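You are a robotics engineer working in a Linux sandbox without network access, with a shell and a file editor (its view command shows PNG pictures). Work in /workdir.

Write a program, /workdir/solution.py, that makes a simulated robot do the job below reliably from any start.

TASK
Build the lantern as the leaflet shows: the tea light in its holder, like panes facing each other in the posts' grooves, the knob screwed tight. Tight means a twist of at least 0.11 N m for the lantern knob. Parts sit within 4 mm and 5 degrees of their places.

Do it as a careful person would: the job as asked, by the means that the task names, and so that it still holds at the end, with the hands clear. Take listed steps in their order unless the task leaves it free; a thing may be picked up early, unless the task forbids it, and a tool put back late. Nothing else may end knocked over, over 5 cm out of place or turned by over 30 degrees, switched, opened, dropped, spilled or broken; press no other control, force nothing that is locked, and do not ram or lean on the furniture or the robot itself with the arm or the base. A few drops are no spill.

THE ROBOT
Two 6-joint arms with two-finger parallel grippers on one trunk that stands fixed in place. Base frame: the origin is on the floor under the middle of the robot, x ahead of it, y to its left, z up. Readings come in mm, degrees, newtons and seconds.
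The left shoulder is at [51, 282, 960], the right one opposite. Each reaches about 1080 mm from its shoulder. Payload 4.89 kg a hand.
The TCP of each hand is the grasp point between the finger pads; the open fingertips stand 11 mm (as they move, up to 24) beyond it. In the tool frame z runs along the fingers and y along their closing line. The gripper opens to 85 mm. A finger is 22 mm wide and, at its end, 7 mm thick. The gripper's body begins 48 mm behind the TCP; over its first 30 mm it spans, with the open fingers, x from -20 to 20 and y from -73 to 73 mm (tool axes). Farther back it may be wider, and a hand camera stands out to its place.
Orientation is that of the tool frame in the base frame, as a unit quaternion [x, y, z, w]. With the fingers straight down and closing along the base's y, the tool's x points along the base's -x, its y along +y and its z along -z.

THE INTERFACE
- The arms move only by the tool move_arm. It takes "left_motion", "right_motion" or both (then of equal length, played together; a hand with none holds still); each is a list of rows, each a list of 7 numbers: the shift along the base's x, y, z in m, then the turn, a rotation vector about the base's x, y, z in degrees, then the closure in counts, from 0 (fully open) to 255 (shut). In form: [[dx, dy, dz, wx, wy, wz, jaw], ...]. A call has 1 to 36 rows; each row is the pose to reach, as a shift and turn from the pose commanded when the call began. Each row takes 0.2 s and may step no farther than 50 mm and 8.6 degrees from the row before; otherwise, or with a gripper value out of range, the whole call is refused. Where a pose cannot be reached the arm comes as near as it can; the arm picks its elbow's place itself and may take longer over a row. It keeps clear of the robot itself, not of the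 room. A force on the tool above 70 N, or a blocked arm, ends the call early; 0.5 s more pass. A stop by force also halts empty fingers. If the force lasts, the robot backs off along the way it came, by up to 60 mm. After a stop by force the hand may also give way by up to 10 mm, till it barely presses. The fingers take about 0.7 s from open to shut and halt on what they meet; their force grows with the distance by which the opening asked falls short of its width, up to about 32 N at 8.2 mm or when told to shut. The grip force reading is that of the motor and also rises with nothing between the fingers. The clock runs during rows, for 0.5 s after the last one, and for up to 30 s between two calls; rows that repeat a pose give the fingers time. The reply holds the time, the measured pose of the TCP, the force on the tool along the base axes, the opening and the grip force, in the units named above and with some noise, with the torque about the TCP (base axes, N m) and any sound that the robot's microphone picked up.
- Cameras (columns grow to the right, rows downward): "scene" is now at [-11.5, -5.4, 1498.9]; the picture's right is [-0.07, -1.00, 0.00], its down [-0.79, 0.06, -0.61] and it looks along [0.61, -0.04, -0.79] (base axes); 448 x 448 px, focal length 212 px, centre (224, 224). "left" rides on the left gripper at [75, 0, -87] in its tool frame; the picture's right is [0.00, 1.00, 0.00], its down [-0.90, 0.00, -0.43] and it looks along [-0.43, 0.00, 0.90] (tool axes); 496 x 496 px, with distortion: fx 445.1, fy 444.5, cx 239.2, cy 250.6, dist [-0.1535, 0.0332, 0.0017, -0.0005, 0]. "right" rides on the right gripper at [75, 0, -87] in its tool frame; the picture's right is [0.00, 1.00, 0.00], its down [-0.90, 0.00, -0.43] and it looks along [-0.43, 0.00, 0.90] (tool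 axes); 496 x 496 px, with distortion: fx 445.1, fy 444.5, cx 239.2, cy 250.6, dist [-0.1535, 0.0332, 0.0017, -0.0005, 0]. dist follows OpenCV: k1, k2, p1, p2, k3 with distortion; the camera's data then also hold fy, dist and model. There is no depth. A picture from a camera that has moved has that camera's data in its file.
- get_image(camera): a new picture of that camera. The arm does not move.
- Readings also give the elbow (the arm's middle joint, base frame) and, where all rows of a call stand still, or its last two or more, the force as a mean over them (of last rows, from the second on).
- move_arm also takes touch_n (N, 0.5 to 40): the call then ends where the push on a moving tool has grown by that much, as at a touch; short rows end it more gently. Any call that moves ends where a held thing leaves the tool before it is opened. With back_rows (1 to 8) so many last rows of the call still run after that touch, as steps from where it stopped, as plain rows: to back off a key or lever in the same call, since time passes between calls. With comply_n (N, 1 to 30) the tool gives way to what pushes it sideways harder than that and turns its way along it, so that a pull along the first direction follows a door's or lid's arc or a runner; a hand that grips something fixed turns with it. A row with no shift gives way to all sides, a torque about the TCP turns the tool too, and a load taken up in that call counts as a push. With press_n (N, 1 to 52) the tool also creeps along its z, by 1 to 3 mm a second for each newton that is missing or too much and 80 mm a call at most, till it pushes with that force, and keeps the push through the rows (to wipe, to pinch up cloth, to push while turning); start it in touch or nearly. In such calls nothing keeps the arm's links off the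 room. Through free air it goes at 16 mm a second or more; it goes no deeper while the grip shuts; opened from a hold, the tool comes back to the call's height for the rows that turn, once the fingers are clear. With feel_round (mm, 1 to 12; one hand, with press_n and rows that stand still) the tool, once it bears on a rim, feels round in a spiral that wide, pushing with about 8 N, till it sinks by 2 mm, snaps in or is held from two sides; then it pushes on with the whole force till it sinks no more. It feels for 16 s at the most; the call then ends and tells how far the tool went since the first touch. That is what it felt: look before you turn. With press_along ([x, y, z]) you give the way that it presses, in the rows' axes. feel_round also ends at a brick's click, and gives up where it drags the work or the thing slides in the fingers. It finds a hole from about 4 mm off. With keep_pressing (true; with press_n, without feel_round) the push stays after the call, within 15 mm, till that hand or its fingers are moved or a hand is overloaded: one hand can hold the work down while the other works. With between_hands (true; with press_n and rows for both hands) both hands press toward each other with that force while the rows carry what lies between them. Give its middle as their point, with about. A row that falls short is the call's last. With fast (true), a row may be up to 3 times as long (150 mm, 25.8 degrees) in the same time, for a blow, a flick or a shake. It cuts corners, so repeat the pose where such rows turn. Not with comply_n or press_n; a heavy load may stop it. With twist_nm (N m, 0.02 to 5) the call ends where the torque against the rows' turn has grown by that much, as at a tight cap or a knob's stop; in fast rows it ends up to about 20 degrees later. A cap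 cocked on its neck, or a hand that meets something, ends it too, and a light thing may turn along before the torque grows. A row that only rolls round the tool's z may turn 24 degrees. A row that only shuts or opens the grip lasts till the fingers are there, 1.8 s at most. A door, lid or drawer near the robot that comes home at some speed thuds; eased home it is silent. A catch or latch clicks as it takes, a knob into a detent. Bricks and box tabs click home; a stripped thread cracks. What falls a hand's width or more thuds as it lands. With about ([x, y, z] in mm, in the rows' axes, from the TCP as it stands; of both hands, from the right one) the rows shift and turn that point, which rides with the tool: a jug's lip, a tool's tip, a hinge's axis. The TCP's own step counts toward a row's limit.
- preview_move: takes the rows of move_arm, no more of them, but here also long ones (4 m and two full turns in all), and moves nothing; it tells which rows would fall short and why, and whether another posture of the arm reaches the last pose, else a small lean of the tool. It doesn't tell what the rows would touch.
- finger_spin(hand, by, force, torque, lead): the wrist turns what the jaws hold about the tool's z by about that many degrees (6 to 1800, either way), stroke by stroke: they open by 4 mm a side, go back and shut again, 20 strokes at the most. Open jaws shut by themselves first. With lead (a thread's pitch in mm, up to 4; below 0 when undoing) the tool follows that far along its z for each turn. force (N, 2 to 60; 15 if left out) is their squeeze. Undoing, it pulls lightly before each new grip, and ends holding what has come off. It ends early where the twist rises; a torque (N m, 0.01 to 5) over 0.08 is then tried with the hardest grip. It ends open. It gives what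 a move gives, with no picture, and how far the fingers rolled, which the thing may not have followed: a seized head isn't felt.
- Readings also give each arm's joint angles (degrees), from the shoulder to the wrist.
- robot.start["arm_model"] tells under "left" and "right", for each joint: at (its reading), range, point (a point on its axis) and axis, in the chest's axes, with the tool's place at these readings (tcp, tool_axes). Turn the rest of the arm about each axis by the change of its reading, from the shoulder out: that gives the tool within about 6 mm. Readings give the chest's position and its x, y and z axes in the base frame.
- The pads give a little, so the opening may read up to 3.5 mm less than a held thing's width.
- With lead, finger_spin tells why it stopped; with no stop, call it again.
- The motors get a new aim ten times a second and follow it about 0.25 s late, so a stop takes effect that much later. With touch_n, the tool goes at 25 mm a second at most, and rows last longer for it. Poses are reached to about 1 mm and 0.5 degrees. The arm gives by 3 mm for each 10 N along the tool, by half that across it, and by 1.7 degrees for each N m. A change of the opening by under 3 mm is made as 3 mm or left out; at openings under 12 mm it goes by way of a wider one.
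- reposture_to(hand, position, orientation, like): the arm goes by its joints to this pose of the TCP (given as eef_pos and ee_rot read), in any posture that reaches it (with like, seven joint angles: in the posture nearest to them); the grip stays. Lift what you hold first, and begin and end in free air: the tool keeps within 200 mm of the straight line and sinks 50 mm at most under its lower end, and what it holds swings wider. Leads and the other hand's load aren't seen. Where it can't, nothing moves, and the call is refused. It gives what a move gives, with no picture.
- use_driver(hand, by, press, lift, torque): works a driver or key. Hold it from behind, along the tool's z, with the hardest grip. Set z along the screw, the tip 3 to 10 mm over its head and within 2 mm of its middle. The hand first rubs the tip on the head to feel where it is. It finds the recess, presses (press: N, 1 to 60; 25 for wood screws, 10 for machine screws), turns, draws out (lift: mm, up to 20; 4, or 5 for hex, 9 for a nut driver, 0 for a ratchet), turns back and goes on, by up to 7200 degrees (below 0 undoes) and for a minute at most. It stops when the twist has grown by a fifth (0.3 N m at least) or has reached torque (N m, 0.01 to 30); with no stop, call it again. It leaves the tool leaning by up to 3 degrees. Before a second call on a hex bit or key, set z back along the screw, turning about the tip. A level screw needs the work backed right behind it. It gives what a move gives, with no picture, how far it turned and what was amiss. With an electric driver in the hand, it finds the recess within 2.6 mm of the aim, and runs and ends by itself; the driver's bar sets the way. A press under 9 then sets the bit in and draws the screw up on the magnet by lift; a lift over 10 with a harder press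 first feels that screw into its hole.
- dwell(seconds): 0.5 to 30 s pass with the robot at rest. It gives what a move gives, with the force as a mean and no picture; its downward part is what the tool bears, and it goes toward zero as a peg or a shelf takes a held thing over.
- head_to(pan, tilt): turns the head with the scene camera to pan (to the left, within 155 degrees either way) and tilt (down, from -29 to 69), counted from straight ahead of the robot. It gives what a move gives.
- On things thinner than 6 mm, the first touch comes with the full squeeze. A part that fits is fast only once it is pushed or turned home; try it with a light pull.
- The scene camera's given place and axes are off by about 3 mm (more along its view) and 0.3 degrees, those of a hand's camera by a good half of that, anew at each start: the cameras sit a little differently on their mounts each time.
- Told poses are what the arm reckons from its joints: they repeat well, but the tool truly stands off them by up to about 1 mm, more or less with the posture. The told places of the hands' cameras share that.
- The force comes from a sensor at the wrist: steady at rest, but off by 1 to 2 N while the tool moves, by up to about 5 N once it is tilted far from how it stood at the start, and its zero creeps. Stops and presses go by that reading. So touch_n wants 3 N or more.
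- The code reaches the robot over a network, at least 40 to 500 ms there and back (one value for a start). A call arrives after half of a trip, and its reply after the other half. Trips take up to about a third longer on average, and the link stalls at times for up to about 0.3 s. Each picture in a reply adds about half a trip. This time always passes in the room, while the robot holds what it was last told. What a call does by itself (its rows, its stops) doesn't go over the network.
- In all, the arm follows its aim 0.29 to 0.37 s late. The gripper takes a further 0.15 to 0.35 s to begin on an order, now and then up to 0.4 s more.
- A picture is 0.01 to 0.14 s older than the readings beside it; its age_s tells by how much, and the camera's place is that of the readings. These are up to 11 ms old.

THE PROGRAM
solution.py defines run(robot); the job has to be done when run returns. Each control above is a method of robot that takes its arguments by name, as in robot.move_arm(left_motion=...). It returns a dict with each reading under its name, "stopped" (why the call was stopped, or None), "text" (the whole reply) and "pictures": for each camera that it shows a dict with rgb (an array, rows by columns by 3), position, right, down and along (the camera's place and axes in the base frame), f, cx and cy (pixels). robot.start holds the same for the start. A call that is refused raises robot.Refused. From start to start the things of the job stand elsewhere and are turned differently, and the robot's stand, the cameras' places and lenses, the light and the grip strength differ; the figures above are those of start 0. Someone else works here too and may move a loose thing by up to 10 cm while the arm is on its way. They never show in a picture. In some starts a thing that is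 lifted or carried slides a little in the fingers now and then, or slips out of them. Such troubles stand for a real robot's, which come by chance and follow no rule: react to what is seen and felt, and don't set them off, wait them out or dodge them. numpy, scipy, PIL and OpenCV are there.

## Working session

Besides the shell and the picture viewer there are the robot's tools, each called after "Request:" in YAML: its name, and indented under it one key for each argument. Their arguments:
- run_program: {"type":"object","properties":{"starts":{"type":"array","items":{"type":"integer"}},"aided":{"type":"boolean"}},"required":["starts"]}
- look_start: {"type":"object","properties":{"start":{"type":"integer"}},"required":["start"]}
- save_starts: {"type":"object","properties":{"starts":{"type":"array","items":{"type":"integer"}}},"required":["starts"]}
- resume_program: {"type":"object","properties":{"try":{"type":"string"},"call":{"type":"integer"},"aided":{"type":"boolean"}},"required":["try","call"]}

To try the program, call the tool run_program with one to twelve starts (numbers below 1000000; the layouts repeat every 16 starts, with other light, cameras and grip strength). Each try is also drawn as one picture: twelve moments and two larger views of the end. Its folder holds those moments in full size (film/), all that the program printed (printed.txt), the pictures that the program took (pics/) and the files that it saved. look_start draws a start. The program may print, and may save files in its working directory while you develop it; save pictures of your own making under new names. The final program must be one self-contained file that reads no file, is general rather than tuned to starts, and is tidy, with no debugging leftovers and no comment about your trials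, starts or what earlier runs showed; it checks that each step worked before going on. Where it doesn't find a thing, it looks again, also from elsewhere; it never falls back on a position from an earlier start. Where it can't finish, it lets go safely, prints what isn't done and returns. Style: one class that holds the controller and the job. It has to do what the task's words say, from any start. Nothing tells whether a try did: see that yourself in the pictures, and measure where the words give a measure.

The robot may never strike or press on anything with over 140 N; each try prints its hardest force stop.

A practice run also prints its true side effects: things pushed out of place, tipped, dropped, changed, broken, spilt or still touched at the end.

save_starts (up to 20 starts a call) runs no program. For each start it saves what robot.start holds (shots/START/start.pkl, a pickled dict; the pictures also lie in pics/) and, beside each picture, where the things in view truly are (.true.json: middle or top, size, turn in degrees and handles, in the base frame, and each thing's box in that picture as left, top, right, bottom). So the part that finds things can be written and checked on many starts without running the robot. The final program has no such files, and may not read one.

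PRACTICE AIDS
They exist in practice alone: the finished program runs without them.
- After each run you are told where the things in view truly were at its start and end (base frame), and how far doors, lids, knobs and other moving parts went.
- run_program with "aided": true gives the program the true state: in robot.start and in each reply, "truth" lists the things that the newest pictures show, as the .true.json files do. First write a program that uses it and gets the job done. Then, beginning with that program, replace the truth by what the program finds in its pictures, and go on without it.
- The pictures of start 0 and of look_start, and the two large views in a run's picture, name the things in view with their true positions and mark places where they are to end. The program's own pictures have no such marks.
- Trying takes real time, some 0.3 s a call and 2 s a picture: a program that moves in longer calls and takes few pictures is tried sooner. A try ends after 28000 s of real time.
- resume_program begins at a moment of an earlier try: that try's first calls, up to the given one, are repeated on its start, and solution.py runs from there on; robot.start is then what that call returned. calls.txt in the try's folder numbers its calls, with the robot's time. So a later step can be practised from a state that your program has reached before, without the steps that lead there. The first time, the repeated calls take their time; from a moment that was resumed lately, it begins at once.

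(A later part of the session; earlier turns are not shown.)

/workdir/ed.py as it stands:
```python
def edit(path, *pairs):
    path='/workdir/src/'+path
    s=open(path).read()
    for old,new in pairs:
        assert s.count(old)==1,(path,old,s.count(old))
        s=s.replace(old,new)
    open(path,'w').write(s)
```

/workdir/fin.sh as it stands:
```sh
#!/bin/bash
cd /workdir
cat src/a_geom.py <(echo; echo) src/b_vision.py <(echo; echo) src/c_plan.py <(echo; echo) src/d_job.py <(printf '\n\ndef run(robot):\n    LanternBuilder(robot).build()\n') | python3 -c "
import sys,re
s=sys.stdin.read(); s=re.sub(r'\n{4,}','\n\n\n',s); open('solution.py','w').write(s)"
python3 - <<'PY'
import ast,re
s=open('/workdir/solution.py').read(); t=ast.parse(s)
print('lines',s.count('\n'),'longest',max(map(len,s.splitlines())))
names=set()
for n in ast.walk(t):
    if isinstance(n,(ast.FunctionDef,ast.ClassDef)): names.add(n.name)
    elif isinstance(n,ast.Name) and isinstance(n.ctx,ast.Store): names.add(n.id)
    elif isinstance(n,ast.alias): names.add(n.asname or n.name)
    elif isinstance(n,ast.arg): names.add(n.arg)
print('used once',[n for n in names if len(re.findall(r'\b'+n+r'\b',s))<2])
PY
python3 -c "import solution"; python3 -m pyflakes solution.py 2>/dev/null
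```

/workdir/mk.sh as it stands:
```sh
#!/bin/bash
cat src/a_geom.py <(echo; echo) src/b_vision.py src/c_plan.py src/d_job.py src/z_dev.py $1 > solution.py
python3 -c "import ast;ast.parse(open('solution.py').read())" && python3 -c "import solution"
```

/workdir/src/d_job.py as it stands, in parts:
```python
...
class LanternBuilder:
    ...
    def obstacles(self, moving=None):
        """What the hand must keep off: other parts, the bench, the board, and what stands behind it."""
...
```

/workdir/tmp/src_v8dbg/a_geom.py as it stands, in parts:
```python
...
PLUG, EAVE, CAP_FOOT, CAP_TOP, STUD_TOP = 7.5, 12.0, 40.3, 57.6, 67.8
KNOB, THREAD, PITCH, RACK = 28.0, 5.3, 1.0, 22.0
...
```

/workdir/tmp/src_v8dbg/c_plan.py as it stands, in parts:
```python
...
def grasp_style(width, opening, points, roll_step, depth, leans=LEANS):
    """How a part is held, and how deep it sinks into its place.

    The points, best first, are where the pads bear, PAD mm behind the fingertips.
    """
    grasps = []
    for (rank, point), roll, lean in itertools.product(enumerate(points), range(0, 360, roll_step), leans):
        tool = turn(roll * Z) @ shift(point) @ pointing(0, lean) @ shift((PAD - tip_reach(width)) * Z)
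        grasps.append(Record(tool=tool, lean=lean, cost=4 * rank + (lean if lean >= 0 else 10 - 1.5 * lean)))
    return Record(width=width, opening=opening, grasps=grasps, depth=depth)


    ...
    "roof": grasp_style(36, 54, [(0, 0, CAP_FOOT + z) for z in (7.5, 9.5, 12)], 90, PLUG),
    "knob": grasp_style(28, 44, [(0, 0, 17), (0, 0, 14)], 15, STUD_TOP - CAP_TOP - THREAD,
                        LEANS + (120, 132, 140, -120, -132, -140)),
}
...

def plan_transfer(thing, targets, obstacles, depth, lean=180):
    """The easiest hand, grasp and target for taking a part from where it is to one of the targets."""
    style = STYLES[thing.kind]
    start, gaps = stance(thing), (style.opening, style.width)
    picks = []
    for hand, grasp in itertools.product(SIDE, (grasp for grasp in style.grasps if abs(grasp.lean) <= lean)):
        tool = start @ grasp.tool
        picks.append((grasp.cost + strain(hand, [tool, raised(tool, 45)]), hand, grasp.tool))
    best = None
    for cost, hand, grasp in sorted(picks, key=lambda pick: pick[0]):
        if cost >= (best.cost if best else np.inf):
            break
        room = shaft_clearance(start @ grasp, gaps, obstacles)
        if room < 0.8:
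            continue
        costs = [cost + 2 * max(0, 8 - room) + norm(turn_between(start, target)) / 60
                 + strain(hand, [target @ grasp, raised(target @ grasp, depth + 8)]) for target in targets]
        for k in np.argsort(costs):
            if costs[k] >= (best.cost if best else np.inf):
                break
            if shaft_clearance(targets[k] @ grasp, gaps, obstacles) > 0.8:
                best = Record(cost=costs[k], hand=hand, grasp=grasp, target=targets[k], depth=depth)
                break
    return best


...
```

```bash
cd /workdir && cat src/d_job.py
```

```text
# ---------------------------------------------------------------- the job

KIT = {"frame": 1, "roof": 1, "holder": 1, "light": 1, "knob": 1, "red pane": 2, "blue pane": 2, "post": 4}
BENCH = Record(centre=np.array([750.0, -100.0]), height=770.0)
FREE_DEPTH = 245.0
TWIST = 0.18
FIRM_SPREAD = np.array([0.8, 0.5, 0.5, 0.3, 1.2, 0.4])
SLID_SPREAD = np.array([5, 0.7, 7, 0.5, 6, 0.5])
GRIP_GUESSES = ([(0, FIRM_SPREAD)] + [(slide, SLID_SPREAD) for slide in (0, 9, 16)]
                + [(0, SLID_SPREAD * (2.5, 1, 2.5, 1, 2.5, 1))])
BUILT_SPREAD = np.array([0.6, 0.6, 0.2, 0.2, 0.2, 1.0])
SEATED_SPREAD = np.array([1.5, 1.5, 1.5, 0.6, 0.6, 2.0])
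CLOSE_SLACK = (0.12, 0.02)


class LanternBuilder:
    """One hand works at a time; the other is parked, or watches from the side while a part is set in."""

    def __init__(self, robot):
        self.robot = robot
        self.state = robot.start
        self.mount = {hand: np.eye(4) for hand in SIDE}
        self.offset = {hand: np.zeros(3) for hand in SIDE}
        self.aim = {hand: self.told(hand) for hand in SIDE}
        self.jaw = dict.fromkeys(SIDE, 0)
        self.hand = "right"
        self.base = None
        self.kit, self.fixtures = [], []
        self.held, self.grip = None, None
        self.surveyed = False

    # ------------------------------------------------------------ what is known

    def told(self, hand):
        return pose(Rotation.from_quat(self.state[f"{hand}_ee_rot"]).as_matrix(), self.state[f"{hand}_eef_pos"])

    def tool(self):
        """The working hand's pose, corrected by what its camera last saw of the base."""
        return shift(self.offset[self.hand]) @ self.told(self.hand)

    def commanded(self):
        return shift(self.offset[self.hand]) @ self.aim[self.hand]

    def gap(self):
        return self.state[f"{self.hand}_finger_gap"]

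    def holding(self):
        if self.held is None:
            return False
        width = STYLES[self.held.kind].width
        return max(1.0, width - 3.5) < self.gap() < width + 2

    def hand_body(self, hand, whole=True):
        model = gripper(round(self.state[f"{hand}_finger_gap"]))
        return body(model.solids if whole else model.fingers, shift(self.offset[hand]) @ self.told(hand))

    def floor(self):
        return self.base.pose[2, 3] if self.base else BENCH.height

    def parts(self):
        return ([self.base] if self.base else []) + self.kit

    def the(self, kind):
        return next(thing for thing in self.kit if thing.kind == kind)

    def some(self, name, placed):
        """The parts with that word in their kind that are already built in, or that are still loose."""
        return [thing for thing in self.kit if name in thing.kind and thing.placed == placed]

    def bodies(self):
        return self.parts() + self.fixtures

    def obstacles(self, moving=None):
        """What the hand must keep off: other parts, the bench, the board, and what stands behind it."""
        floor, (x, y) = self.floor(), self.base.pose[:2, 3] if self.base else BENCH.centre
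        back = max([FREE_DEPTH] + [thing.pose[0, 3] + 30 - x for thing in self.kit])
        top = min(0.0, bottom(moving) - floor) if moving else 0.0
        room = [box(600, 900, -100, top if self.surveyed else POST + 15), box(165, 420, -100, 0, x=5),
                solid(rectangle(100, 900, -20, back + 95), rectangle(100, 900, 280, back + 180))]
        return [other for other in self.bodies() if other is not moving] + [body(room, shift((x, y, floor)))]

    # ------------------------------------------------------------ moving

    def track_held(self):
        if self.held:
            self.held.pose = self.tool() @ self.grip

    def call(self, control, **arguments):
        """Runs one of the robot's controls and takes in its readings."""
        try:
            reply = control(**arguments)
        except self.robot.Refused as refusal:
            raise RuntimeError(f"the robot refused a call ({refusal})") from refusal
        self.state = {**self.state, **reply}
        self.track_held()
        return reply

    def follow(self, path, **options):
        """Moves the working hand through the poses. Returns why it was stopped, if it was."""
        hand = self.hand
        path = [shift(-self.offset[hand]) @ tool for tool in path]
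        for first in range(0, len(path), 22):
            aim, stretch = self.aim[hand], path[first:first + 22]
            rows = [[*(tool[:3, 3] - aim[:3, 3]) / 1000, *turn_between(aim, tool), self.jaw[hand]]
                    for tool in stretch]
            reply = self.call(self.robot.move_arm, **{f"{hand}_motion": np.array(rows).tolist()}, **options)
            self.aim[hand] = self.told(hand) if reply["stopped"] else stretch[-1]
            if "left the tool" in (reply["stopped"] or ""):
                raise RuntimeError("a part slipped out of the fingers")
            if reply["stopped"]:
                return reply["stopped"]
        return None

    def move(self, *corners, step=40.0):
        """Moves through free air by way of the corners."""
        corners = [self.commanded(), *corners]
        path = [drawn_in(self.hand, tool) for a, b in zip(corners, corners[1:])
                for tool in glide(self.hand, a, b, step)]
        stopped = self.follow(path)
        if stopped or norm(self.tool()[:3, 3] - path[-1][:3, 3]) > 8:
            raise RuntimeError(f"the {self.hand} hand did not get through")

    def lift(self, height, step=8.0):
        self.move(raised(self.commanded(), height), step=step)

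    def sink(self, way, force, step):
        """Goes slowly down, and tells whether something was touched on the way."""
        start = self.commanded()
        return self.follow(glide(self.hand, start, raised(start, -way), step), touch_n=force) is not None

    def travel(self, goal):
        points = gripper_skin(round(self.gap()))
        if self.held:
            points = np.vstack([points, apply(self.grip, self.held.shape.skin)])
        obstacles = self.obstacles(self.held) + [self.hand_body(OTHER[self.hand])]
        corners = plan_route(self.hand, self.commanded(), goal, points, obstacles, self.floor() + 80)
        if corners is None:
            raise RuntimeError(f"there is no free way for the {self.hand} hand")
        self.move(*corners[1:])

    def set_gap(self, gap):
        jaw = round(np.interp(gap, [0, 11.2, 35.2, 60.5, 85], [255, 220, 150, 75, 0]))
        if jaw != self.jaw[self.hand]:
            self.jaw[self.hand] = jaw
            self.follow([self.commanded()])

    @contextmanager
    def other_hand(self):
        """Lets the idle hand stand in as the working one."""
        hand, held = self.hand, self.held
        self.hand, self.held = OTHER[hand], None
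        try:
            yield
        finally:
            self.hand, self.held = hand, held

    def use(self, hand):
        """Makes a hand the working one, and parks the other out of its way."""
        self.hand = hand
        with self.other_hand():
            park = shift((430, 430 * SIDE[self.hand], 1100)) @ DOWN
            if norm(self.tool()[:3, 3] - park[:3, 3]) > 10:
                self.travel(park)
            self.set_gap(85)

    # ------------------------------------------------------------ looking

    def look(self):
        picture = self.call(self.robot.get_image, camera=self.hand)["pictures"][self.hand]
        picture = dict(picture, position=picture["position"] + self.offset[self.hand])
        return make_view(picture, self.mount[self.hand], [self.hand_body(hand, hand != self.hand) for hand in SIDE])

    def look_at(self, target, distances, cost=lambda tool: 0):
        """Takes a picture of a point from the free place that costs least."""
        wish = pointing(0, -10)

        def total(tool):
            return cost(tool) + strain(self.hand, [tool]) + norm(turn_between(wish, tool)) / 10

        for tool in sorted(vantages(target, distances), key=total):
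            if reachable(self.hand, tool) and hand_clearance(tool, [85], self.obstacles()) > 12:
                self.travel(tool)
                self.set_gap(85)
                return self.look()
        raise RuntimeError("there is no place to look from")

    def watch(self, thing):
        """Brings the idle hand's camera to where it sees a part and the base from the side."""
        busy = body([drum(135, -400, 30)], self.commanded())
        with self.other_hand():
            for tool in side_vantages(self.hand, (middle(thing) + middle(self.base)) / 2):
                if reachable(self.hand, tool) and hand_clearance(tool, [85], self.obstacles() + [busy]) > 15:
                    self.travel(tool)
                    break

    def look_twice(self, near):
        """Pictures from both hands, set right by the base and by what is built on it.

        They also tell how far the working hand, near a point, is off its told place.
        """
        with self.other_hand():
            side = self.look()
        own = self.look()
        told = own.camera
        built = [thing for kind in ("post", "frame", "roof") for thing in self.some(kind, True)]
        register(side, [self.base] + built, self.bodies(), [1, 1, 1, 0.05, 0.05, 0.1])
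        refine([own, side], [(thing, BUILT_SPREAD, None) for thing in built], [self.base], self.bodies(), (0.6, 0.05))
        self.offset[self.hand] += apply(own.camera @ inverse(told), near) - near
        self.track_held()
        for view in (own, side):
            view.told = view.camera @ inverse(view.mount)
        return [own, side]

    # ------------------------------------------------------------ finding the parts

    def find_base(self):
        views = []
        for x, y in ((0, 0), (80, -150), (-80, 150), (0, -300), (80, 100)):
            views.append(self.look_at(np.r_[BENCH.centre + (x, y), BENCH.height], [460]))
            found = detect(views, "base", 1, [], [], BENCH.height, BENCH.centre, (250, 350))
            if found and found[0].merit > 1.1:
                self.base = found[0]
                self.base.pose = min(alike(self.base.pose, 90), key=lambda where: -where[0, 0])
                self.fixtures = [body([box(77, 40, 0, 22), box(40, 77, 0, 22)], self.base.pose)]
                return
        raise RuntimeError("the base was not found")

    def calibrate(self):
        """Looks at the base from all round, to learn how the camera sits on the working hand."""
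        views, tools = [], []

        def sameness(tool):
            return -min([norm(turn_between(tool, other)) for other in tools] + [65])

        for distance in (300, 260, 330, 260, 300, 260):
            views.append(self.look_at(apply(self.base.pose, BASE_TOP * Z), [distance, distance + 50], sameness))
            tools.append(self.tool())
        seen = part("base", self.base.pose)
        search(views[:1], seen, [], np.array([4, 4, 3, 0.3, 0.3, 1]))
        for view in views[1:]:
            register(view, [seen], [], [3, 3, 3, 0.1, 0.1, 0.4])
        for _ in range(2):
            self.mount[self.hand] = self.mount[self.hand] @ refine(
                views, [(seen, [5, 5, 5, 0.3, 0.3, 1], None)], [], [], (0.2, 0.03), (2, 0.25))
            for view in views:
                view.mount = self.mount[self.hand]
        if edge_support(views, seen, []) < FAIR_FIT:
            raise RuntimeError(f"the {self.hand} camera could not be calibrated")
        return seen

    def missing(self):
        counts = {kind: count - sum(thing.kind == kind for thing in self.kit) for kind, count in KIT.items()}
        return {kind: count for kind, count in counts.items() if count}

    def take_stock(self, views):
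        for kind, count in self.missing().items():
            self.kit += detect(views, kind, count, self.parts(), self.fixtures, self.floor(),
                               self.base.pose[:2, 3] + (40, 0), (260, 480))

    def survey(self):
        """Calibrates both cameras and finds the parts of the kit."""
        self.use("left")
        self.use("right")
        self.find_base()
        views = []
        for hand, spots in (("right", ((50, 0), (50, -170), (50, -330), (170, -230))),
                            ("left", ((50, 130), (50, 290)))):
            self.use(hand)
            seen = self.calibrate()
            if hand == "right":
                self.base.pose = seen.pose
            self.offset[hand] += middle(self.base) - middle(seen)
            views += [self.look_at(self.base.pose[:3, 3] + (*spot, 0), [430]) for spot in spots]
        self.take_stock(views)
        for spot in itertools.product((110, -30), (250, 0, -280), (0,)):
            if self.missing():
                self.use("left" if spot[1] > 0 else "right")
                views.append(self.look_at(self.base.pose[:3, 3] + spot, [380]))
                self.take_stock(views)
        if self.missing():
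            raise RuntimeError(f"not found: {', '.join(self.missing())}")
        for thing in self.kit:
            if rack_depth(thing):
                settle(views, thing, self.bodies() + racks(self.kit, self.floor()), loose_spread(thing) * CLOSER)
            thing.home = stance(thing)
        self.fixtures += racks(self.kit, self.floor())
        self.surveyed = True

    def sight(self, thing, share):
        """Looks at a loose part once more, and follows it if it is still about where it was."""
        seen = part(thing.kind, thing.pose)
        others = [other for other in self.bodies() if other is not thing]
        spread = loose_spread(thing) * (share, share, 0.1 * share, 1, 1, share)
        if settle([self.look()], seen, others, spread, CLOSE_SLACK) < FAIR_FIT:
            raise RuntimeError(f"the {thing.kind} is not where it was")
        thing.pose = seen.pose

    def ledges(self, thing):
        """The heights of the base and of what is built on it, if a part may have dropped onto them."""
        if thing.pose[2, 3] < self.floor() + 10 or norm(thing.pose[:2, 3] - self.base.pose[:2, 3]) > 160:
            return []
        tops = [apply(other.pose, other.shape.height * Z)[2] for other in [self.base] + self.some("", True)]
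        return sorted({tops[0], max(tops)})

    def look_past(self, spot, lost):
        """Takes a picture of a spot from where the parts, other than a lost one, hide little of it."""
        others = [other for other in self.parts() if other is not lost]

        def cost(tool):
            eye = (tool @ CAMERA)[:3, 3]
            return 3 * hidden(eye, spot + circle(50, 0, 8), others).sum() + norm(eye - spot) / 10

        return self.look_at(spot, [380, 500], cost)

    def finds(self, views, thing, places):
        """The poses of a lost part, resting in any way at one of the places, that at least two views bear out."""
        others = [other for other in self.parts() if other is not thing]
        for rest, place in itertools.product(resting_poses(thing.kind), places):
            for match in detect(views, thing.kind, 1, others, self.fixtures, *place, rest):
< truncated lines 320-335 >
...(), spot[:2], (200, 200))] + perches))
            if found:
                best_of(views, thing, self.bodies(), found)
                if thing.kind == "post" and fallen(thing):
                    thing.pose = min(thing.pose, end_for_end(thing),
                                     key=lambda where: norm(where[:3, 3] - thing.home[:3, 3]))
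                return
        raise RuntimeError(f"the {thing.kind} is lost")

    def locate(self, thing, target):
        """Finds a part that was let go: at the target if it was over it, or else on the bench."""
        if norm(thing.pose[:2, 3] - target[:2, 3]) < 10:
            views = self.look_twice(middle(thing))
            spread = SEATED_SPREAD if target[2, 3] > self.floor() + 3 else loose_spread(thing)
            poses = []
            for guess in (thing.pose, target):
                thing.pose = guess
                if settle(views, thing, self.bodies(), spread, CLOSE_SLACK) > FAIR_FIT:
                    poses.append(thing.pose)
            if poses:
                best_of(views, thing, self.bodies(), poses)
                tell_sides(views, thing, self.bodies())
                return
        self.find_again(thing)

    # ------------------------------------------------------------ carrying a part

    def take(self, thing, plan):
        """Takes hold of a part and lifts it."""
        opening = STYLES[thing.kind].opening
        self.use(plan.hand)
        self.set_gap(opening)
        tips = apply(stance(thing) @ plan.grasp, gripper_skin(opening))[:, 2].min()
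        above = apply(thing.pose, thing.shape.skin)[:, 2].max() - tips + 8
        for height, share in ((above + 50, 1.0), (above, 0.5)):
            self.travel(drawn_in(self.hand, raised(stance(thing) @ plan.grasp, height)))
            self.sight(thing, share)
        moved = norm(middle(thing)[:2] - thing.home[:2, 3]) > 12
        if moved and thing.pose[2, 3] < self.floor() + 3 and not fallen(thing):
            thing.home = stance(thing)
        self.move(raised(stance(thing) @ plan.grasp, above))
        if self.sink(above, 5, step=3.0):
            raise RuntimeError(f"the fingers met something on their way to the {thing.kind}")
        self.sight(thing, 0.3)
        self.set_gap(0)
        error = inverse(self.tool()) @ thing.pose @ plan.grasp
        self.held, self.grip = thing, shift(error[:3, 3] * (1, 0, 1)) @ inverse(plan.grasp)
        if not self.holding():
            raise RuntimeError(f"the fingers missed the {thing.kind}")
        self.lift(35)

    def check_grip(self):
        """Measures how the held part lies in the fingers, for it may have slid."""
        thing = self.held
        views = self.look_twice(thing.pose[:3, 3])
        tool = self.tool()
        pads, best = tool @ shift(8 * Z), None
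        expected = max(18, 0.75 * len(edge_hits(views, thing, self.bodies())))
        for slide, spread in GRIP_GUESSES:
            thing.pose = raised(tool @ self.grip, -slide)
            search(views, thing, self.bodies(), spread, pads)
            refine([Record(**vars(view)) for view in views], [(thing, FIRM_SPREAD, pads)], [], self.bodies(),
                   CLOSE_SLACK)
            fit = Record(support=edge_support(views, thing, self.bodies(), expected), grip=inverse(tool) @ thing.pose)
            if best is None or fit.support > best.support + 0.03:
                best = fit
            if best.support > 0.93:
                break
        if best.support < GOOD_FIT or not self.holding():
            raise RuntimeError(f"the {thing.kind} is not well in the fingers")
        self.grip = best.grip
        self.track_held()
        return best.support

    def hover(self, wanted):
        """Brings the held part to a pose as exactly as the arm can."""
        goal = wanted @ inverse(self.grip)
        for _ in range(4):
            self.move(raised(goal, 3), goal, step=15.0)
            miss = wanted[:3, 3] - self.held.pose[:3, 3]
            if norm(miss[:2]) < 0.5:
                break
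            goal = shift(0.6 * miss) @ goal
        if norm(miss[:2]) > 1.5:
            raise RuntimeError(f"the {self.hand} hand does not reach the place")

    def lower(self, target, depth):
        """Lowers the held part, slowly at the mouth and at the seat, till it bears."""
        for height, step in ((depth - 7, 1.0), (10, 4.0), (-7, 1.0)):
            way = self.held.pose[2, 3] - target[2, 3] - height
            if way > 0.5 and self.sink(way, 4 + step / 2, step):
                break

    def insert(self, target, depth):
        """Sets the held part into its place, trying round about it if it catches on the rim."""
        self.use(self.hand)
        self.travel(drawn_in(self.hand, raised(target, depth + 28) @ inverse(self.grip)))
        self.watch(self.held)
        self.check_grip()
        self.move(raised(target, depth + 12) @ inverse(self.grip), step=15.0)
        self.check_grip()
        for miss in np.vstack([np.zeros((2, 3)), circle(0.9, 0, 4), circle(1.8, 0, 6)]):
            self.hover(shift(miss) @ raised(target, depth + 4))
            self.lower(target, depth)
            self.check_grip()
            height = self.held.pose[2, 3] - target[2, 3]
            if height < np.clip(depth / 2, 2, 3):
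                return
            self.lift(depth + 6 - height)
        raise RuntimeError(f"the {self.held.kind} would not go in")

    def set_back(self):
        """Returns a part that is still held to where it stood, or else sets it on what is below it."""
        with suppress(RuntimeError):
            if self.holding() and hand_clearance(self.held.home @ inverse(self.grip), [self.gap()],
                                                 self.obstacles(self.held)) > -2:
                self.lift(20)
                self.insert(self.held.home, rack_depth(self.held))
                return
        with suppress(RuntimeError):
            if self.holding():
                self.sink(self.held.pose[2, 3] - self.floor() + 15, 5, step=3.0)

    def carry(self, thing, plan):
        """Takes a part to the plan's target, lets go, and finds out where it then is."""
        try:
            self.take(thing, plan)
            self.insert(plan.target, plan.depth)
        except RuntimeError as trouble:
            print(f"Starting on the {thing.kind} again: {trouble}.")
            self.set_back()
        self.held = None
        self.set_gap(STYLES[thing.kind].opening)
        self.lift(50, step=15.0)
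        self.locate(thing, plan.target)

    # ------------------------------------------------------------ choosing the ways

    def slots(self, thing):
        """The places where such a part can stand: where it or its like stood."""
        return [other.home for other in self.kit if other.shape.height == thing.shape.height]

    def easiest_way(self, thing, targets, slots):
        """The cost of the easiest way to the targets and its first leg: straight there, or to one of the slots."""
        obstacles, depth = self.obstacles(thing), STYLES[thing.kind].depth
        direct = plan_transfer(thing, targets, obstacles, depth)
        cost = direct.cost if direct else 1000
        ways = [Record(cost=cost, plan=direct, awkward=cost > 90)]
        for stop in stopovers(thing, slots) if cost > 60 else []:
            clear = [other for other in obstacles if norm(other.pose[:3, 3] - stop[0][:3, 3]) > 5]
            first = plan_transfer(thing, stop, clear, rack_depth(thing))
            second = first and plan_transfer(part(thing.kind, first.target), targets, clear, depth)
            if second:
                ways.append(Record(cost=20 + first.cost + second.cost, plan=first, awkward=True))
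        return min(ways, key=lambda way: way.cost)

    def bring(self, thing, targets):
        """Brings a part to one of the targets. After a mishap it begins anew from where the part is."""
        for _ in range(7):
            free = [slot for slot in self.slots(thing)
                    if all(norm(other.pose[:3, 3] - slot[:3, 3]) > 10 for other in self.kit)]
            way = self.easiest_way(thing, targets, free)
            if way.plan:
                self.carry(thing, way.plan)
            elif thing.kind == "post" and fallen(thing):
                thing.pose = end_for_end(thing)
            else:
                raise RuntimeError(f"the {thing.kind} is out of reach")
            if any(sits(thing, target) for target in targets):
                return
        raise RuntimeError(f"the {thing.kind} could not be set in")

    def fit(self, thing, targets):
        self.bring(thing, targets)
        thing.placed = True

    def assign(self, things, places, allowed=lambda order: True):
        """Pairs parts with places (each a list of poses) so that the hands have the easiest work.

        The far side comes first. Awkward parts wait till others have left their slots free.
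        """
        ways = [[self.easiest_way(thing, targets, self.slots(thing)) for targets in places] for thing in things]
        orders = filter(allowed, itertools.permutations(range(len(places))))
        order = min(orders, key=lambda order: sum(row[k].cost for row, k in zip(ways, order)))
        turns = sorted(range(len(things)), key=lambda n: (ways[n][order[n]].awkward, -places[order[n]][0][0, 3]))
        return [(things[n], order[n]) for n in turns]

    # ------------------------------------------------------------ the leaflet's steps

    def set_holder(self):
        self.fit(self.the("holder"), alike(raised(self.base.pose, BASE_TOP), 0))

    def set_light(self):
        self.fit(self.the("light"), alike(raised(self.base.pose, BASE_TOP + HOLDER_FLOOR), 0))

    def bring_knob_near(self):
        """Moves the knob to where another part stood, if the built lantern would bar the way to it."""
        knob, style = self.the("knob"), STYLES["knob"]
        roof = part("roof", raised(self.base.pose, SOCKET_FLOOR + POST - POCKET + FRAME - PLUG))
        obstacles = self.obstacles(knob) + [roof, body([box(66, 66, 0, SOCKET_FLOOR + POST)], self.base.pose)]
        targets = alike(raised(roof.pose, CAP_TOP + THREAD), 0)

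        def cost(where):
            plan = plan_transfer(part("knob", where), targets, obstacles, style.depth)
            return plan.cost if plan else 1000

        spot = min((thing.home for thing in self.some("", True)), key=cost)
        if cost(knob.pose) > cost(spot) + 25:
            self.bring(knob, alike(spot, 0))

    def set_posts(self):
        self.bring_knob_near()
        places = [[self.base.pose @ shift(socket + SOCKET_FLOOR * Z) @ turn(90 * k * Z)]
                  for k, socket in enumerate(SOCKETS)]
        for post, k in self.assign(self.some("post", False), places):
            self.fit(post, places[k])

    def post_tops(self):
        """The tops of the placed posts, in the order of the sockets."""
        tops = [apply(post.pose, POST * Z) for post in self.some("post", True)]
        return np.array([min(tops, key=lambda top: norm(top - socket)) for socket in apply(self.base.pose, SOCKETS)])

    def pane_place(self, side):
        a, b = self.post_tops()[[side, (side + 1) % 4]]
        yaw = np.degrees(np.arctan2(b[1] - a[1], b[0] - a[0]))
        return alike(shift(np.r_[(a + b)[:2] / 2, self.floor() + BASE_TOP]) @ turn(yaw * Z), 180)

    def set_panes(self):
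        panes = sorted(self.some("pane", False), key=lambda pane: pane.kind)
        places = [self.pane_place(side) for side in range(4)]
        for pane, side in self.assign(panes, places, lambda order: (order[0] - order[1]) % 2 == 0):
            self.fit(pane, self.pane_place(side))

    def set_frame(self):
        centre = np.r_[self.post_tops().mean(0)[:2], self.floor() + SOCKET_FLOOR + POST - POCKET]
        self.fit(self.the("frame"), alike(pose(self.base.pose[:3, :3], centre), 90))

    def set_roof(self):
        self.fit(self.the("roof"), alike(raised(upright(self.the("frame").pose), FRAME - PLUG), 90))

    def set_knob(self):
        self.fit(self.the("knob"), alike(raised(upright(self.the("roof").pose), CAP_TOP + THREAD), 0))

    def knob_height(self):
        """How far the knob stands above its seat on the roof."""
        knob = self.the("knob")
        views = self.look_twice(middle(knob))
        if settle(views, knob, self.bodies(), np.array([1, 1, 1.5, 0.3, 0.3, 1e-3]), CLOSE_SLACK) < FAIR_FIT:
            raise RuntimeError("the knob is not seen on its stud")
        return (inverse(self.the("roof").pose) @ knob.pose)[2, 3] - CAP_TOP

    def spin(self, degrees):
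        """Turns the knob with the fingers. Tells whether the twist rose to that of a tight knob."""
        reply = self.call(self.robot.finger_spin, hand=self.hand, by=degrees, force=15, torque=TWIST,
                          lead=PITCH * float(np.sign(degrees)))
        self.aim[self.hand] = self.told(self.hand)
        self.jaw[self.hand] = None
        self.set_gap(STYLES["knob"].opening)
        return "torque asked for" in (reply["stopped"] or "")

    def tighten_knob(self):
        """Screws the knob down till it is on its seat and has twice running resisted the full twist."""
        knob, roof = self.the("knob"), self.the("roof")
        plan = plan_transfer(knob, [stance(knob)], self.obstacles(knob), 0, lean=0)
        if plan is None:
            raise RuntimeError("the knob is out of reach")
        self.use(plan.hand)
        self.set_gap(STYLES["knob"].opening)
        self.travel(drawn_in(self.hand, raised(stance(knob) @ plan.grasp, 45)))
        self.watch(knob)
        self.knob_height()
        stops, square = 0, roof.pose
        for _ in range(12):
            self.move(stance(knob) @ plan.grasp, step=9.0)
            resisted = self.spin(540)
            seated = self.knob_height() < 1.5
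            if resisted and not seated:
                self.spin(-300)
            stops = stops + 1 if resisted and seated else 0
            if stops == 2:
                break
        self.lift(60, step=15.0)
        if stops < 2:
            raise RuntimeError("the knob did not come tight")
        self.knob_height()
        if not sits(roof, square):
            raise RuntimeError("the roof has turned with the knob")

    def build(self):
        steps = [("finding the parts", self.survey), ("the holder", self.set_holder),
                 ("the tea light", self.set_light), ("the posts", self.set_posts), ("the panes", self.set_panes),
                 ("the top frame", self.set_frame), ("the roof", self.set_roof), ("the knob", self.set_knob),
                 ("tightening the knob", self.tighten_knob)]
        try:
            while steps:
                steps[0][1]()
                steps.pop(0)
            print("The lantern is built.")
        except RuntimeError as trouble:
            print(f"Stopped, as {trouble}. Not done: {', '.join(name for name, _ in steps)}.")
        for hand in (OTHER[self.hand], self.hand):
            with suppress(RuntimeError):
                self.use(hand)
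```

```bash
cd /workdir && cp -r src tmp/src_v9 && python3 - <<'PY'
from ed import edit
edit('c_plan.py',
('''        grasps.append(Record(tool=tool, lean=lean, cost=4 * rank + (lean if lean >= 0 else 10 - 1.5 * lean)))
''','''        cost = 4 * rank + (lean if lean >= 0 else 10 - 1.5 * lean)
        grasps.append(Record(tool=tool, cost=cost, axial=lean == 0 and point[:2] == (0, 0)))
'''),
('''    "knob": grasp_style(28, 44, [(0, 0, 17), (0, 0, 14)], 15, STUD_TOP - CAP_TOP - THREAD,
''','''    "knob": grasp_style(28, 44, [(0, 0, 17), (0, 0, 14), (4, 0, 18), (-4, 0, 18)], 15, STUD_TOP - CAP_TOP - THREAD,
'''),
('''def plan_transfer(thing, targets, obstacles, depth, lean=180):
    """The easiest hand, grasp and target for taking a part from where it is to one of the targets."""
''','''def plan_transfer(thing, targets, obstacles, depth, axial=False):
    """The easiest hand, grasp and target for taking a part from where it is to one of the targets.

    An axial grasp has the tool's axis on that of the part, so that the wrist can spin it.
    """
'''),
('''(grasp for grasp in style.grasps if abs(grasp.lean) <= lean)''','''(grasp for grasp in style.grasps if grasp.axial or not axial)'''))
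edit('d_job.py',('''self.obstacles(knob), 0, lean=0)''','''self.obstacles(knob), 0, axial=True)'''))
PY
grep -n "lean" src/*.py t5.py | head -30; cat t5.py; cat r.sh; cat mk.sh
```

```text
src/a_geom.py:341:def pointing(yaw, lean):
src/a_geom.py:342:    """The tool turned down, then leant about its closing line and turned about the vertical."""
src/a_geom.py:343:    return turn(yaw * Z) @ turn(-lean * Y) @ DOWN
src/c_plan.py:7:def grasp_style(width, opening, points, roll_step, depth, leans=LEANS):
src/c_plan.py:13:    for (rank, point), roll, lean in itertools.product(enumerate(points), range(0, 360, roll_step), leans):
src/c_plan.py:14:        tool = turn(roll * Z) @ shift(point) @ pointing(0, lean) @ shift((PAD - tip_reach(width)) * Z)
src/c_plan.py:15:        cost = 4 * rank + (lean if lean >= 0 else 10 - 1.5 * lean)
src/c_plan.py:16:        grasps.append(Record(tool=tool, cost=cost, axial=lean == 0 and point[:2] == (0, 0)))
src/c_plan.py:145:    for distance, yaw, lean, sway in itertools.product(distances, range(0, 360, 30),
src/c_plan.py:147:        yield aimed(pointing(yaw, lean) @ turn(sway * X), target, distance)
t5.py:28:    k=b.the('knob'); p=plan_transfer(k,[stance(k)],b.obstacles(k),0,lean=0); out.append(f'spin {p.hand[0]} {posture(p.hand,k.pose@p.grasp).stretch:.0f} {posture(p.hand,raised(k.pose@p.grasp,45)).stretch:.0f}' if p else 'NOSPIN')
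from dev import *
import sys
N={'frame':'lantern top frame','roof':'lantern roof','holder':'tea light holder','light':'battery tea light','knob':'lantern knob','post':'lantern post','red pane':'berry pane','blue pane':'blue flower pane'}
def from_truth(s):
    T=truth(s); b=LanternBuilder(Record(start=load(s))); b.surveyed=True
    c=[t for t in T if t['name']=='lantern base'][0]['centre']; b.base=part('base',shift([c[0],c[1],769]))
    for k,n in N.items():
        for t in T:
            if t['name']==n: b.kit.append(part(k,shift([*t['centre'][:2],round(t['centre'][2]-t['size'][2]/2)])@turn(t['yaw']*Z)))
    [setattr(t,'home',t.pose) for t in b.kit]; b.fixtures=[body([box(77, 40, 0, 22), box(40, 77, 0, 22)], b.base.pose)]+racks(b.kit,769)
    return b
if __name__=='__main__':
  import dev
  for s in sys.argv[1:]:
    if '=' in s:
        k,v=s.split('='); setattr(dev,k,float(v)); continue
    s=int(s); b=from_truth(s); out=[]
    if 'knob' in b.missing(): b.kit.append(part('knob',shift(b.base.pose[:3,3]+(150,0,0))))
    if b.missing(): print(s,'missing',b.missing())
    def carry(thing,plan):
        st=max(posture(plan.hand,w).stretch for w in (stance(thing)@plan.grasp,raised(stance(thing)@plan.grasp,45),plan.target@plan.grasp,raised(plan.target@plan.grasp,plan.depth+8)))
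        out.append(f"{thing.kind[:4]}{'*' if plan.target[2,3]<770 else ''}:{plan.hand[0]}{round(tilt(turn(180*X)@plan.target@plan.grasp))}({plan.cost:.0f},{st:.0f})")
        thing.home=thing.pose; thing.pose=plan.target
    b.carry=carry; t=time.time()
    for step in ('set_holder','set_light','set_posts','set_panes','set_frame','set_roof','set_knob'):
        try: getattr(b,step)()
        except RuntimeError as e: out.append(step+'?'+str(e))
    k=b.the('knob'); p=plan_transfer(k,[stance(k)],b.obstacles(k),0,lean=0); out.append(f'spin {p.hand[0]} {posture(p.hand,k.pose@p.grasp).stretch:.0f} {posture(p.hand,raised(k.pose@p.grasp,45)).stretch:.0f}' if p else 'NOSPIN')
    print(s,round(time.time()-t),' '.join(out))
#!/bin/bash
cd /workdir; PYTHONPATH=/workdir:$PYTHONPATH python3 "$@"
#!/bin/bash
cat src/a_geom.py <(echo; echo) src/b_vision.py src/c_plan.py src/d_job.py src/z_dev.py $1 > solution.py
python3 -c "import ast;ast.parse(open('solution.py').read())" && python3 -c "import solution"
```

```bash
cd /workdir && sed -i 's/0,lean=0)/0,axial=True)/' t5.py && cat dev.py | head -30; nproc; (for l in "0 1 2 3" "4 5 6 7" "8 9 10 11" "12 13 14 15"; do ./r.sh t5.py $l > tmp/t5_$(echo $l | cut -d' ' -f1).txt 2>&1 & done; wait); cat tmp/t5_0.txt tmp/t5_4.txt tmp/t5_8.txt tmp/t5_12.txt | awk '{printf "%s %s ", $1,$2; for(i=3;i<=NF;i++) if ($i ~ /knob|spin|\?|SPIN/ || i>NF-3) printf "%s ", $i; print ""}'
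```

```text
from tools import *
import time, glob
for f in ('a_geom','b_vision','c_plan','d_job','z_dev'): exec(compile(open(f'/workdir/src/{f}.py').read(),f,'exec'))
def rundir(run): return sorted(glob.glob(f'/workdir/runs/{run}*'))[-1]
def hands_of(r,own):
    out=[]
    for h in ('left','right'):
        t,R=toolpose(r,h); g=gripper(round(r[h+'_finger_gap']))
        out.append(Record(pose=pose(R,t),solids=g.fingers if h==own else g.solids))
    return out
def xview(run,n,own,mount=np.eye(4)):
    p,r,_=xp(run,n); return make_view(p,mount,hands_of(r,own))
def snap(run,n): return pickle.load(open(f'{rundir(run)}/'+(f'v{n:03d}.pkl' if isinstance(n,int) else n+'.pkl'),'rb'))
def world(run,n):
    d=snap(run,n); b=restore(LanternBuilder(Record(start=d['state'])),d)
    if 'picture' in d:
        b.view=make_view(dict(d['picture'],position=d['picture']['position']+b.offset[b.hand]),b.mount[b.hand],[b.hand_body(h,h!=b.hand) for h in SIDE])
    return b
def draw(view,things,bodies,k=2,crop=True,margin=15,gamma=1):
    im=up((255*(view.image/255)**gamma).astype(np.uint8),k); allp=[]
    for t in things:
        f=edges_in_view(view,t,bodies,3)
        if not f: continue
        m,w=nearest_edges(f,1.0); px=project(view,f.points)[0]; allp.append(px)
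        for (u,v),a,b in zip(px,m,w):
            cv2.circle(im,(int(((u+.5)*k-.5)*16),int(((v+.5)*k-.5)*16)),12,(0,255,0) if abs(a)<1.2 and b>.2 else (255,0,255),-1,cv2.LINE_AA,4)
    if crop and allp:
        a=np.vstack(allp); lo=np.maximum(a.min(0)-margin,0).astype(int)*k; hi=(a.max(0)+margin).astype(int)*k
        im=im[lo[1]:hi[1],lo[0]:hi[0]]
    return np.ascontiguousarray(im[::-1,::-1])
2
0 58 knob:r8(15,745) spin r 694 713 
1 137 knob:r8(16,781) spin r 748 766 
2 39 knob:r8(11,756) spin r 736 755 
3 41 knob*:r0(0,731) knob:r0(6,681) spin r 675 695 
4 34 knob:r0(6,770) spin r 699 719 
5 56 knob:r0(12,721) spin r 652 674 
6 56 knob:r16(20,759) spin r 736 755 
7 75 knob*:l24(31,769) knob:l8(9,744) spin l 777 795 
8 155 knob*:r16(20,765) knob:r8(8,728) spin r 762 780 
9 74 knob:r8(27,764) spin r 675 695 
10 28 knob:r16(28,774) spin r 756 774 
11 21 knob:r0(10,781) spin r 694 713 
12 40 knob:r0(8,781) spin r 694 713 
13 64 knob*:r16(20,764) knob:r0(9,783) spin l 777 795 
14 57 knob:r8(21,775) spin r 694 713 
15 49 knob:r0(8,771) spin r 694 713 
```

```bash
cd /workdir && ./fin.sh && cp solution.py tmp/final_v2.py && cp -r src tmp/src_v10 && grep -n "truth\|pickle\|open(\|imwrite\|TODO\|debug" solution.py; grep -c "^class " solution.py
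```

```text
lines 1541 longest 119
used once ['run', '__init__']
1
```

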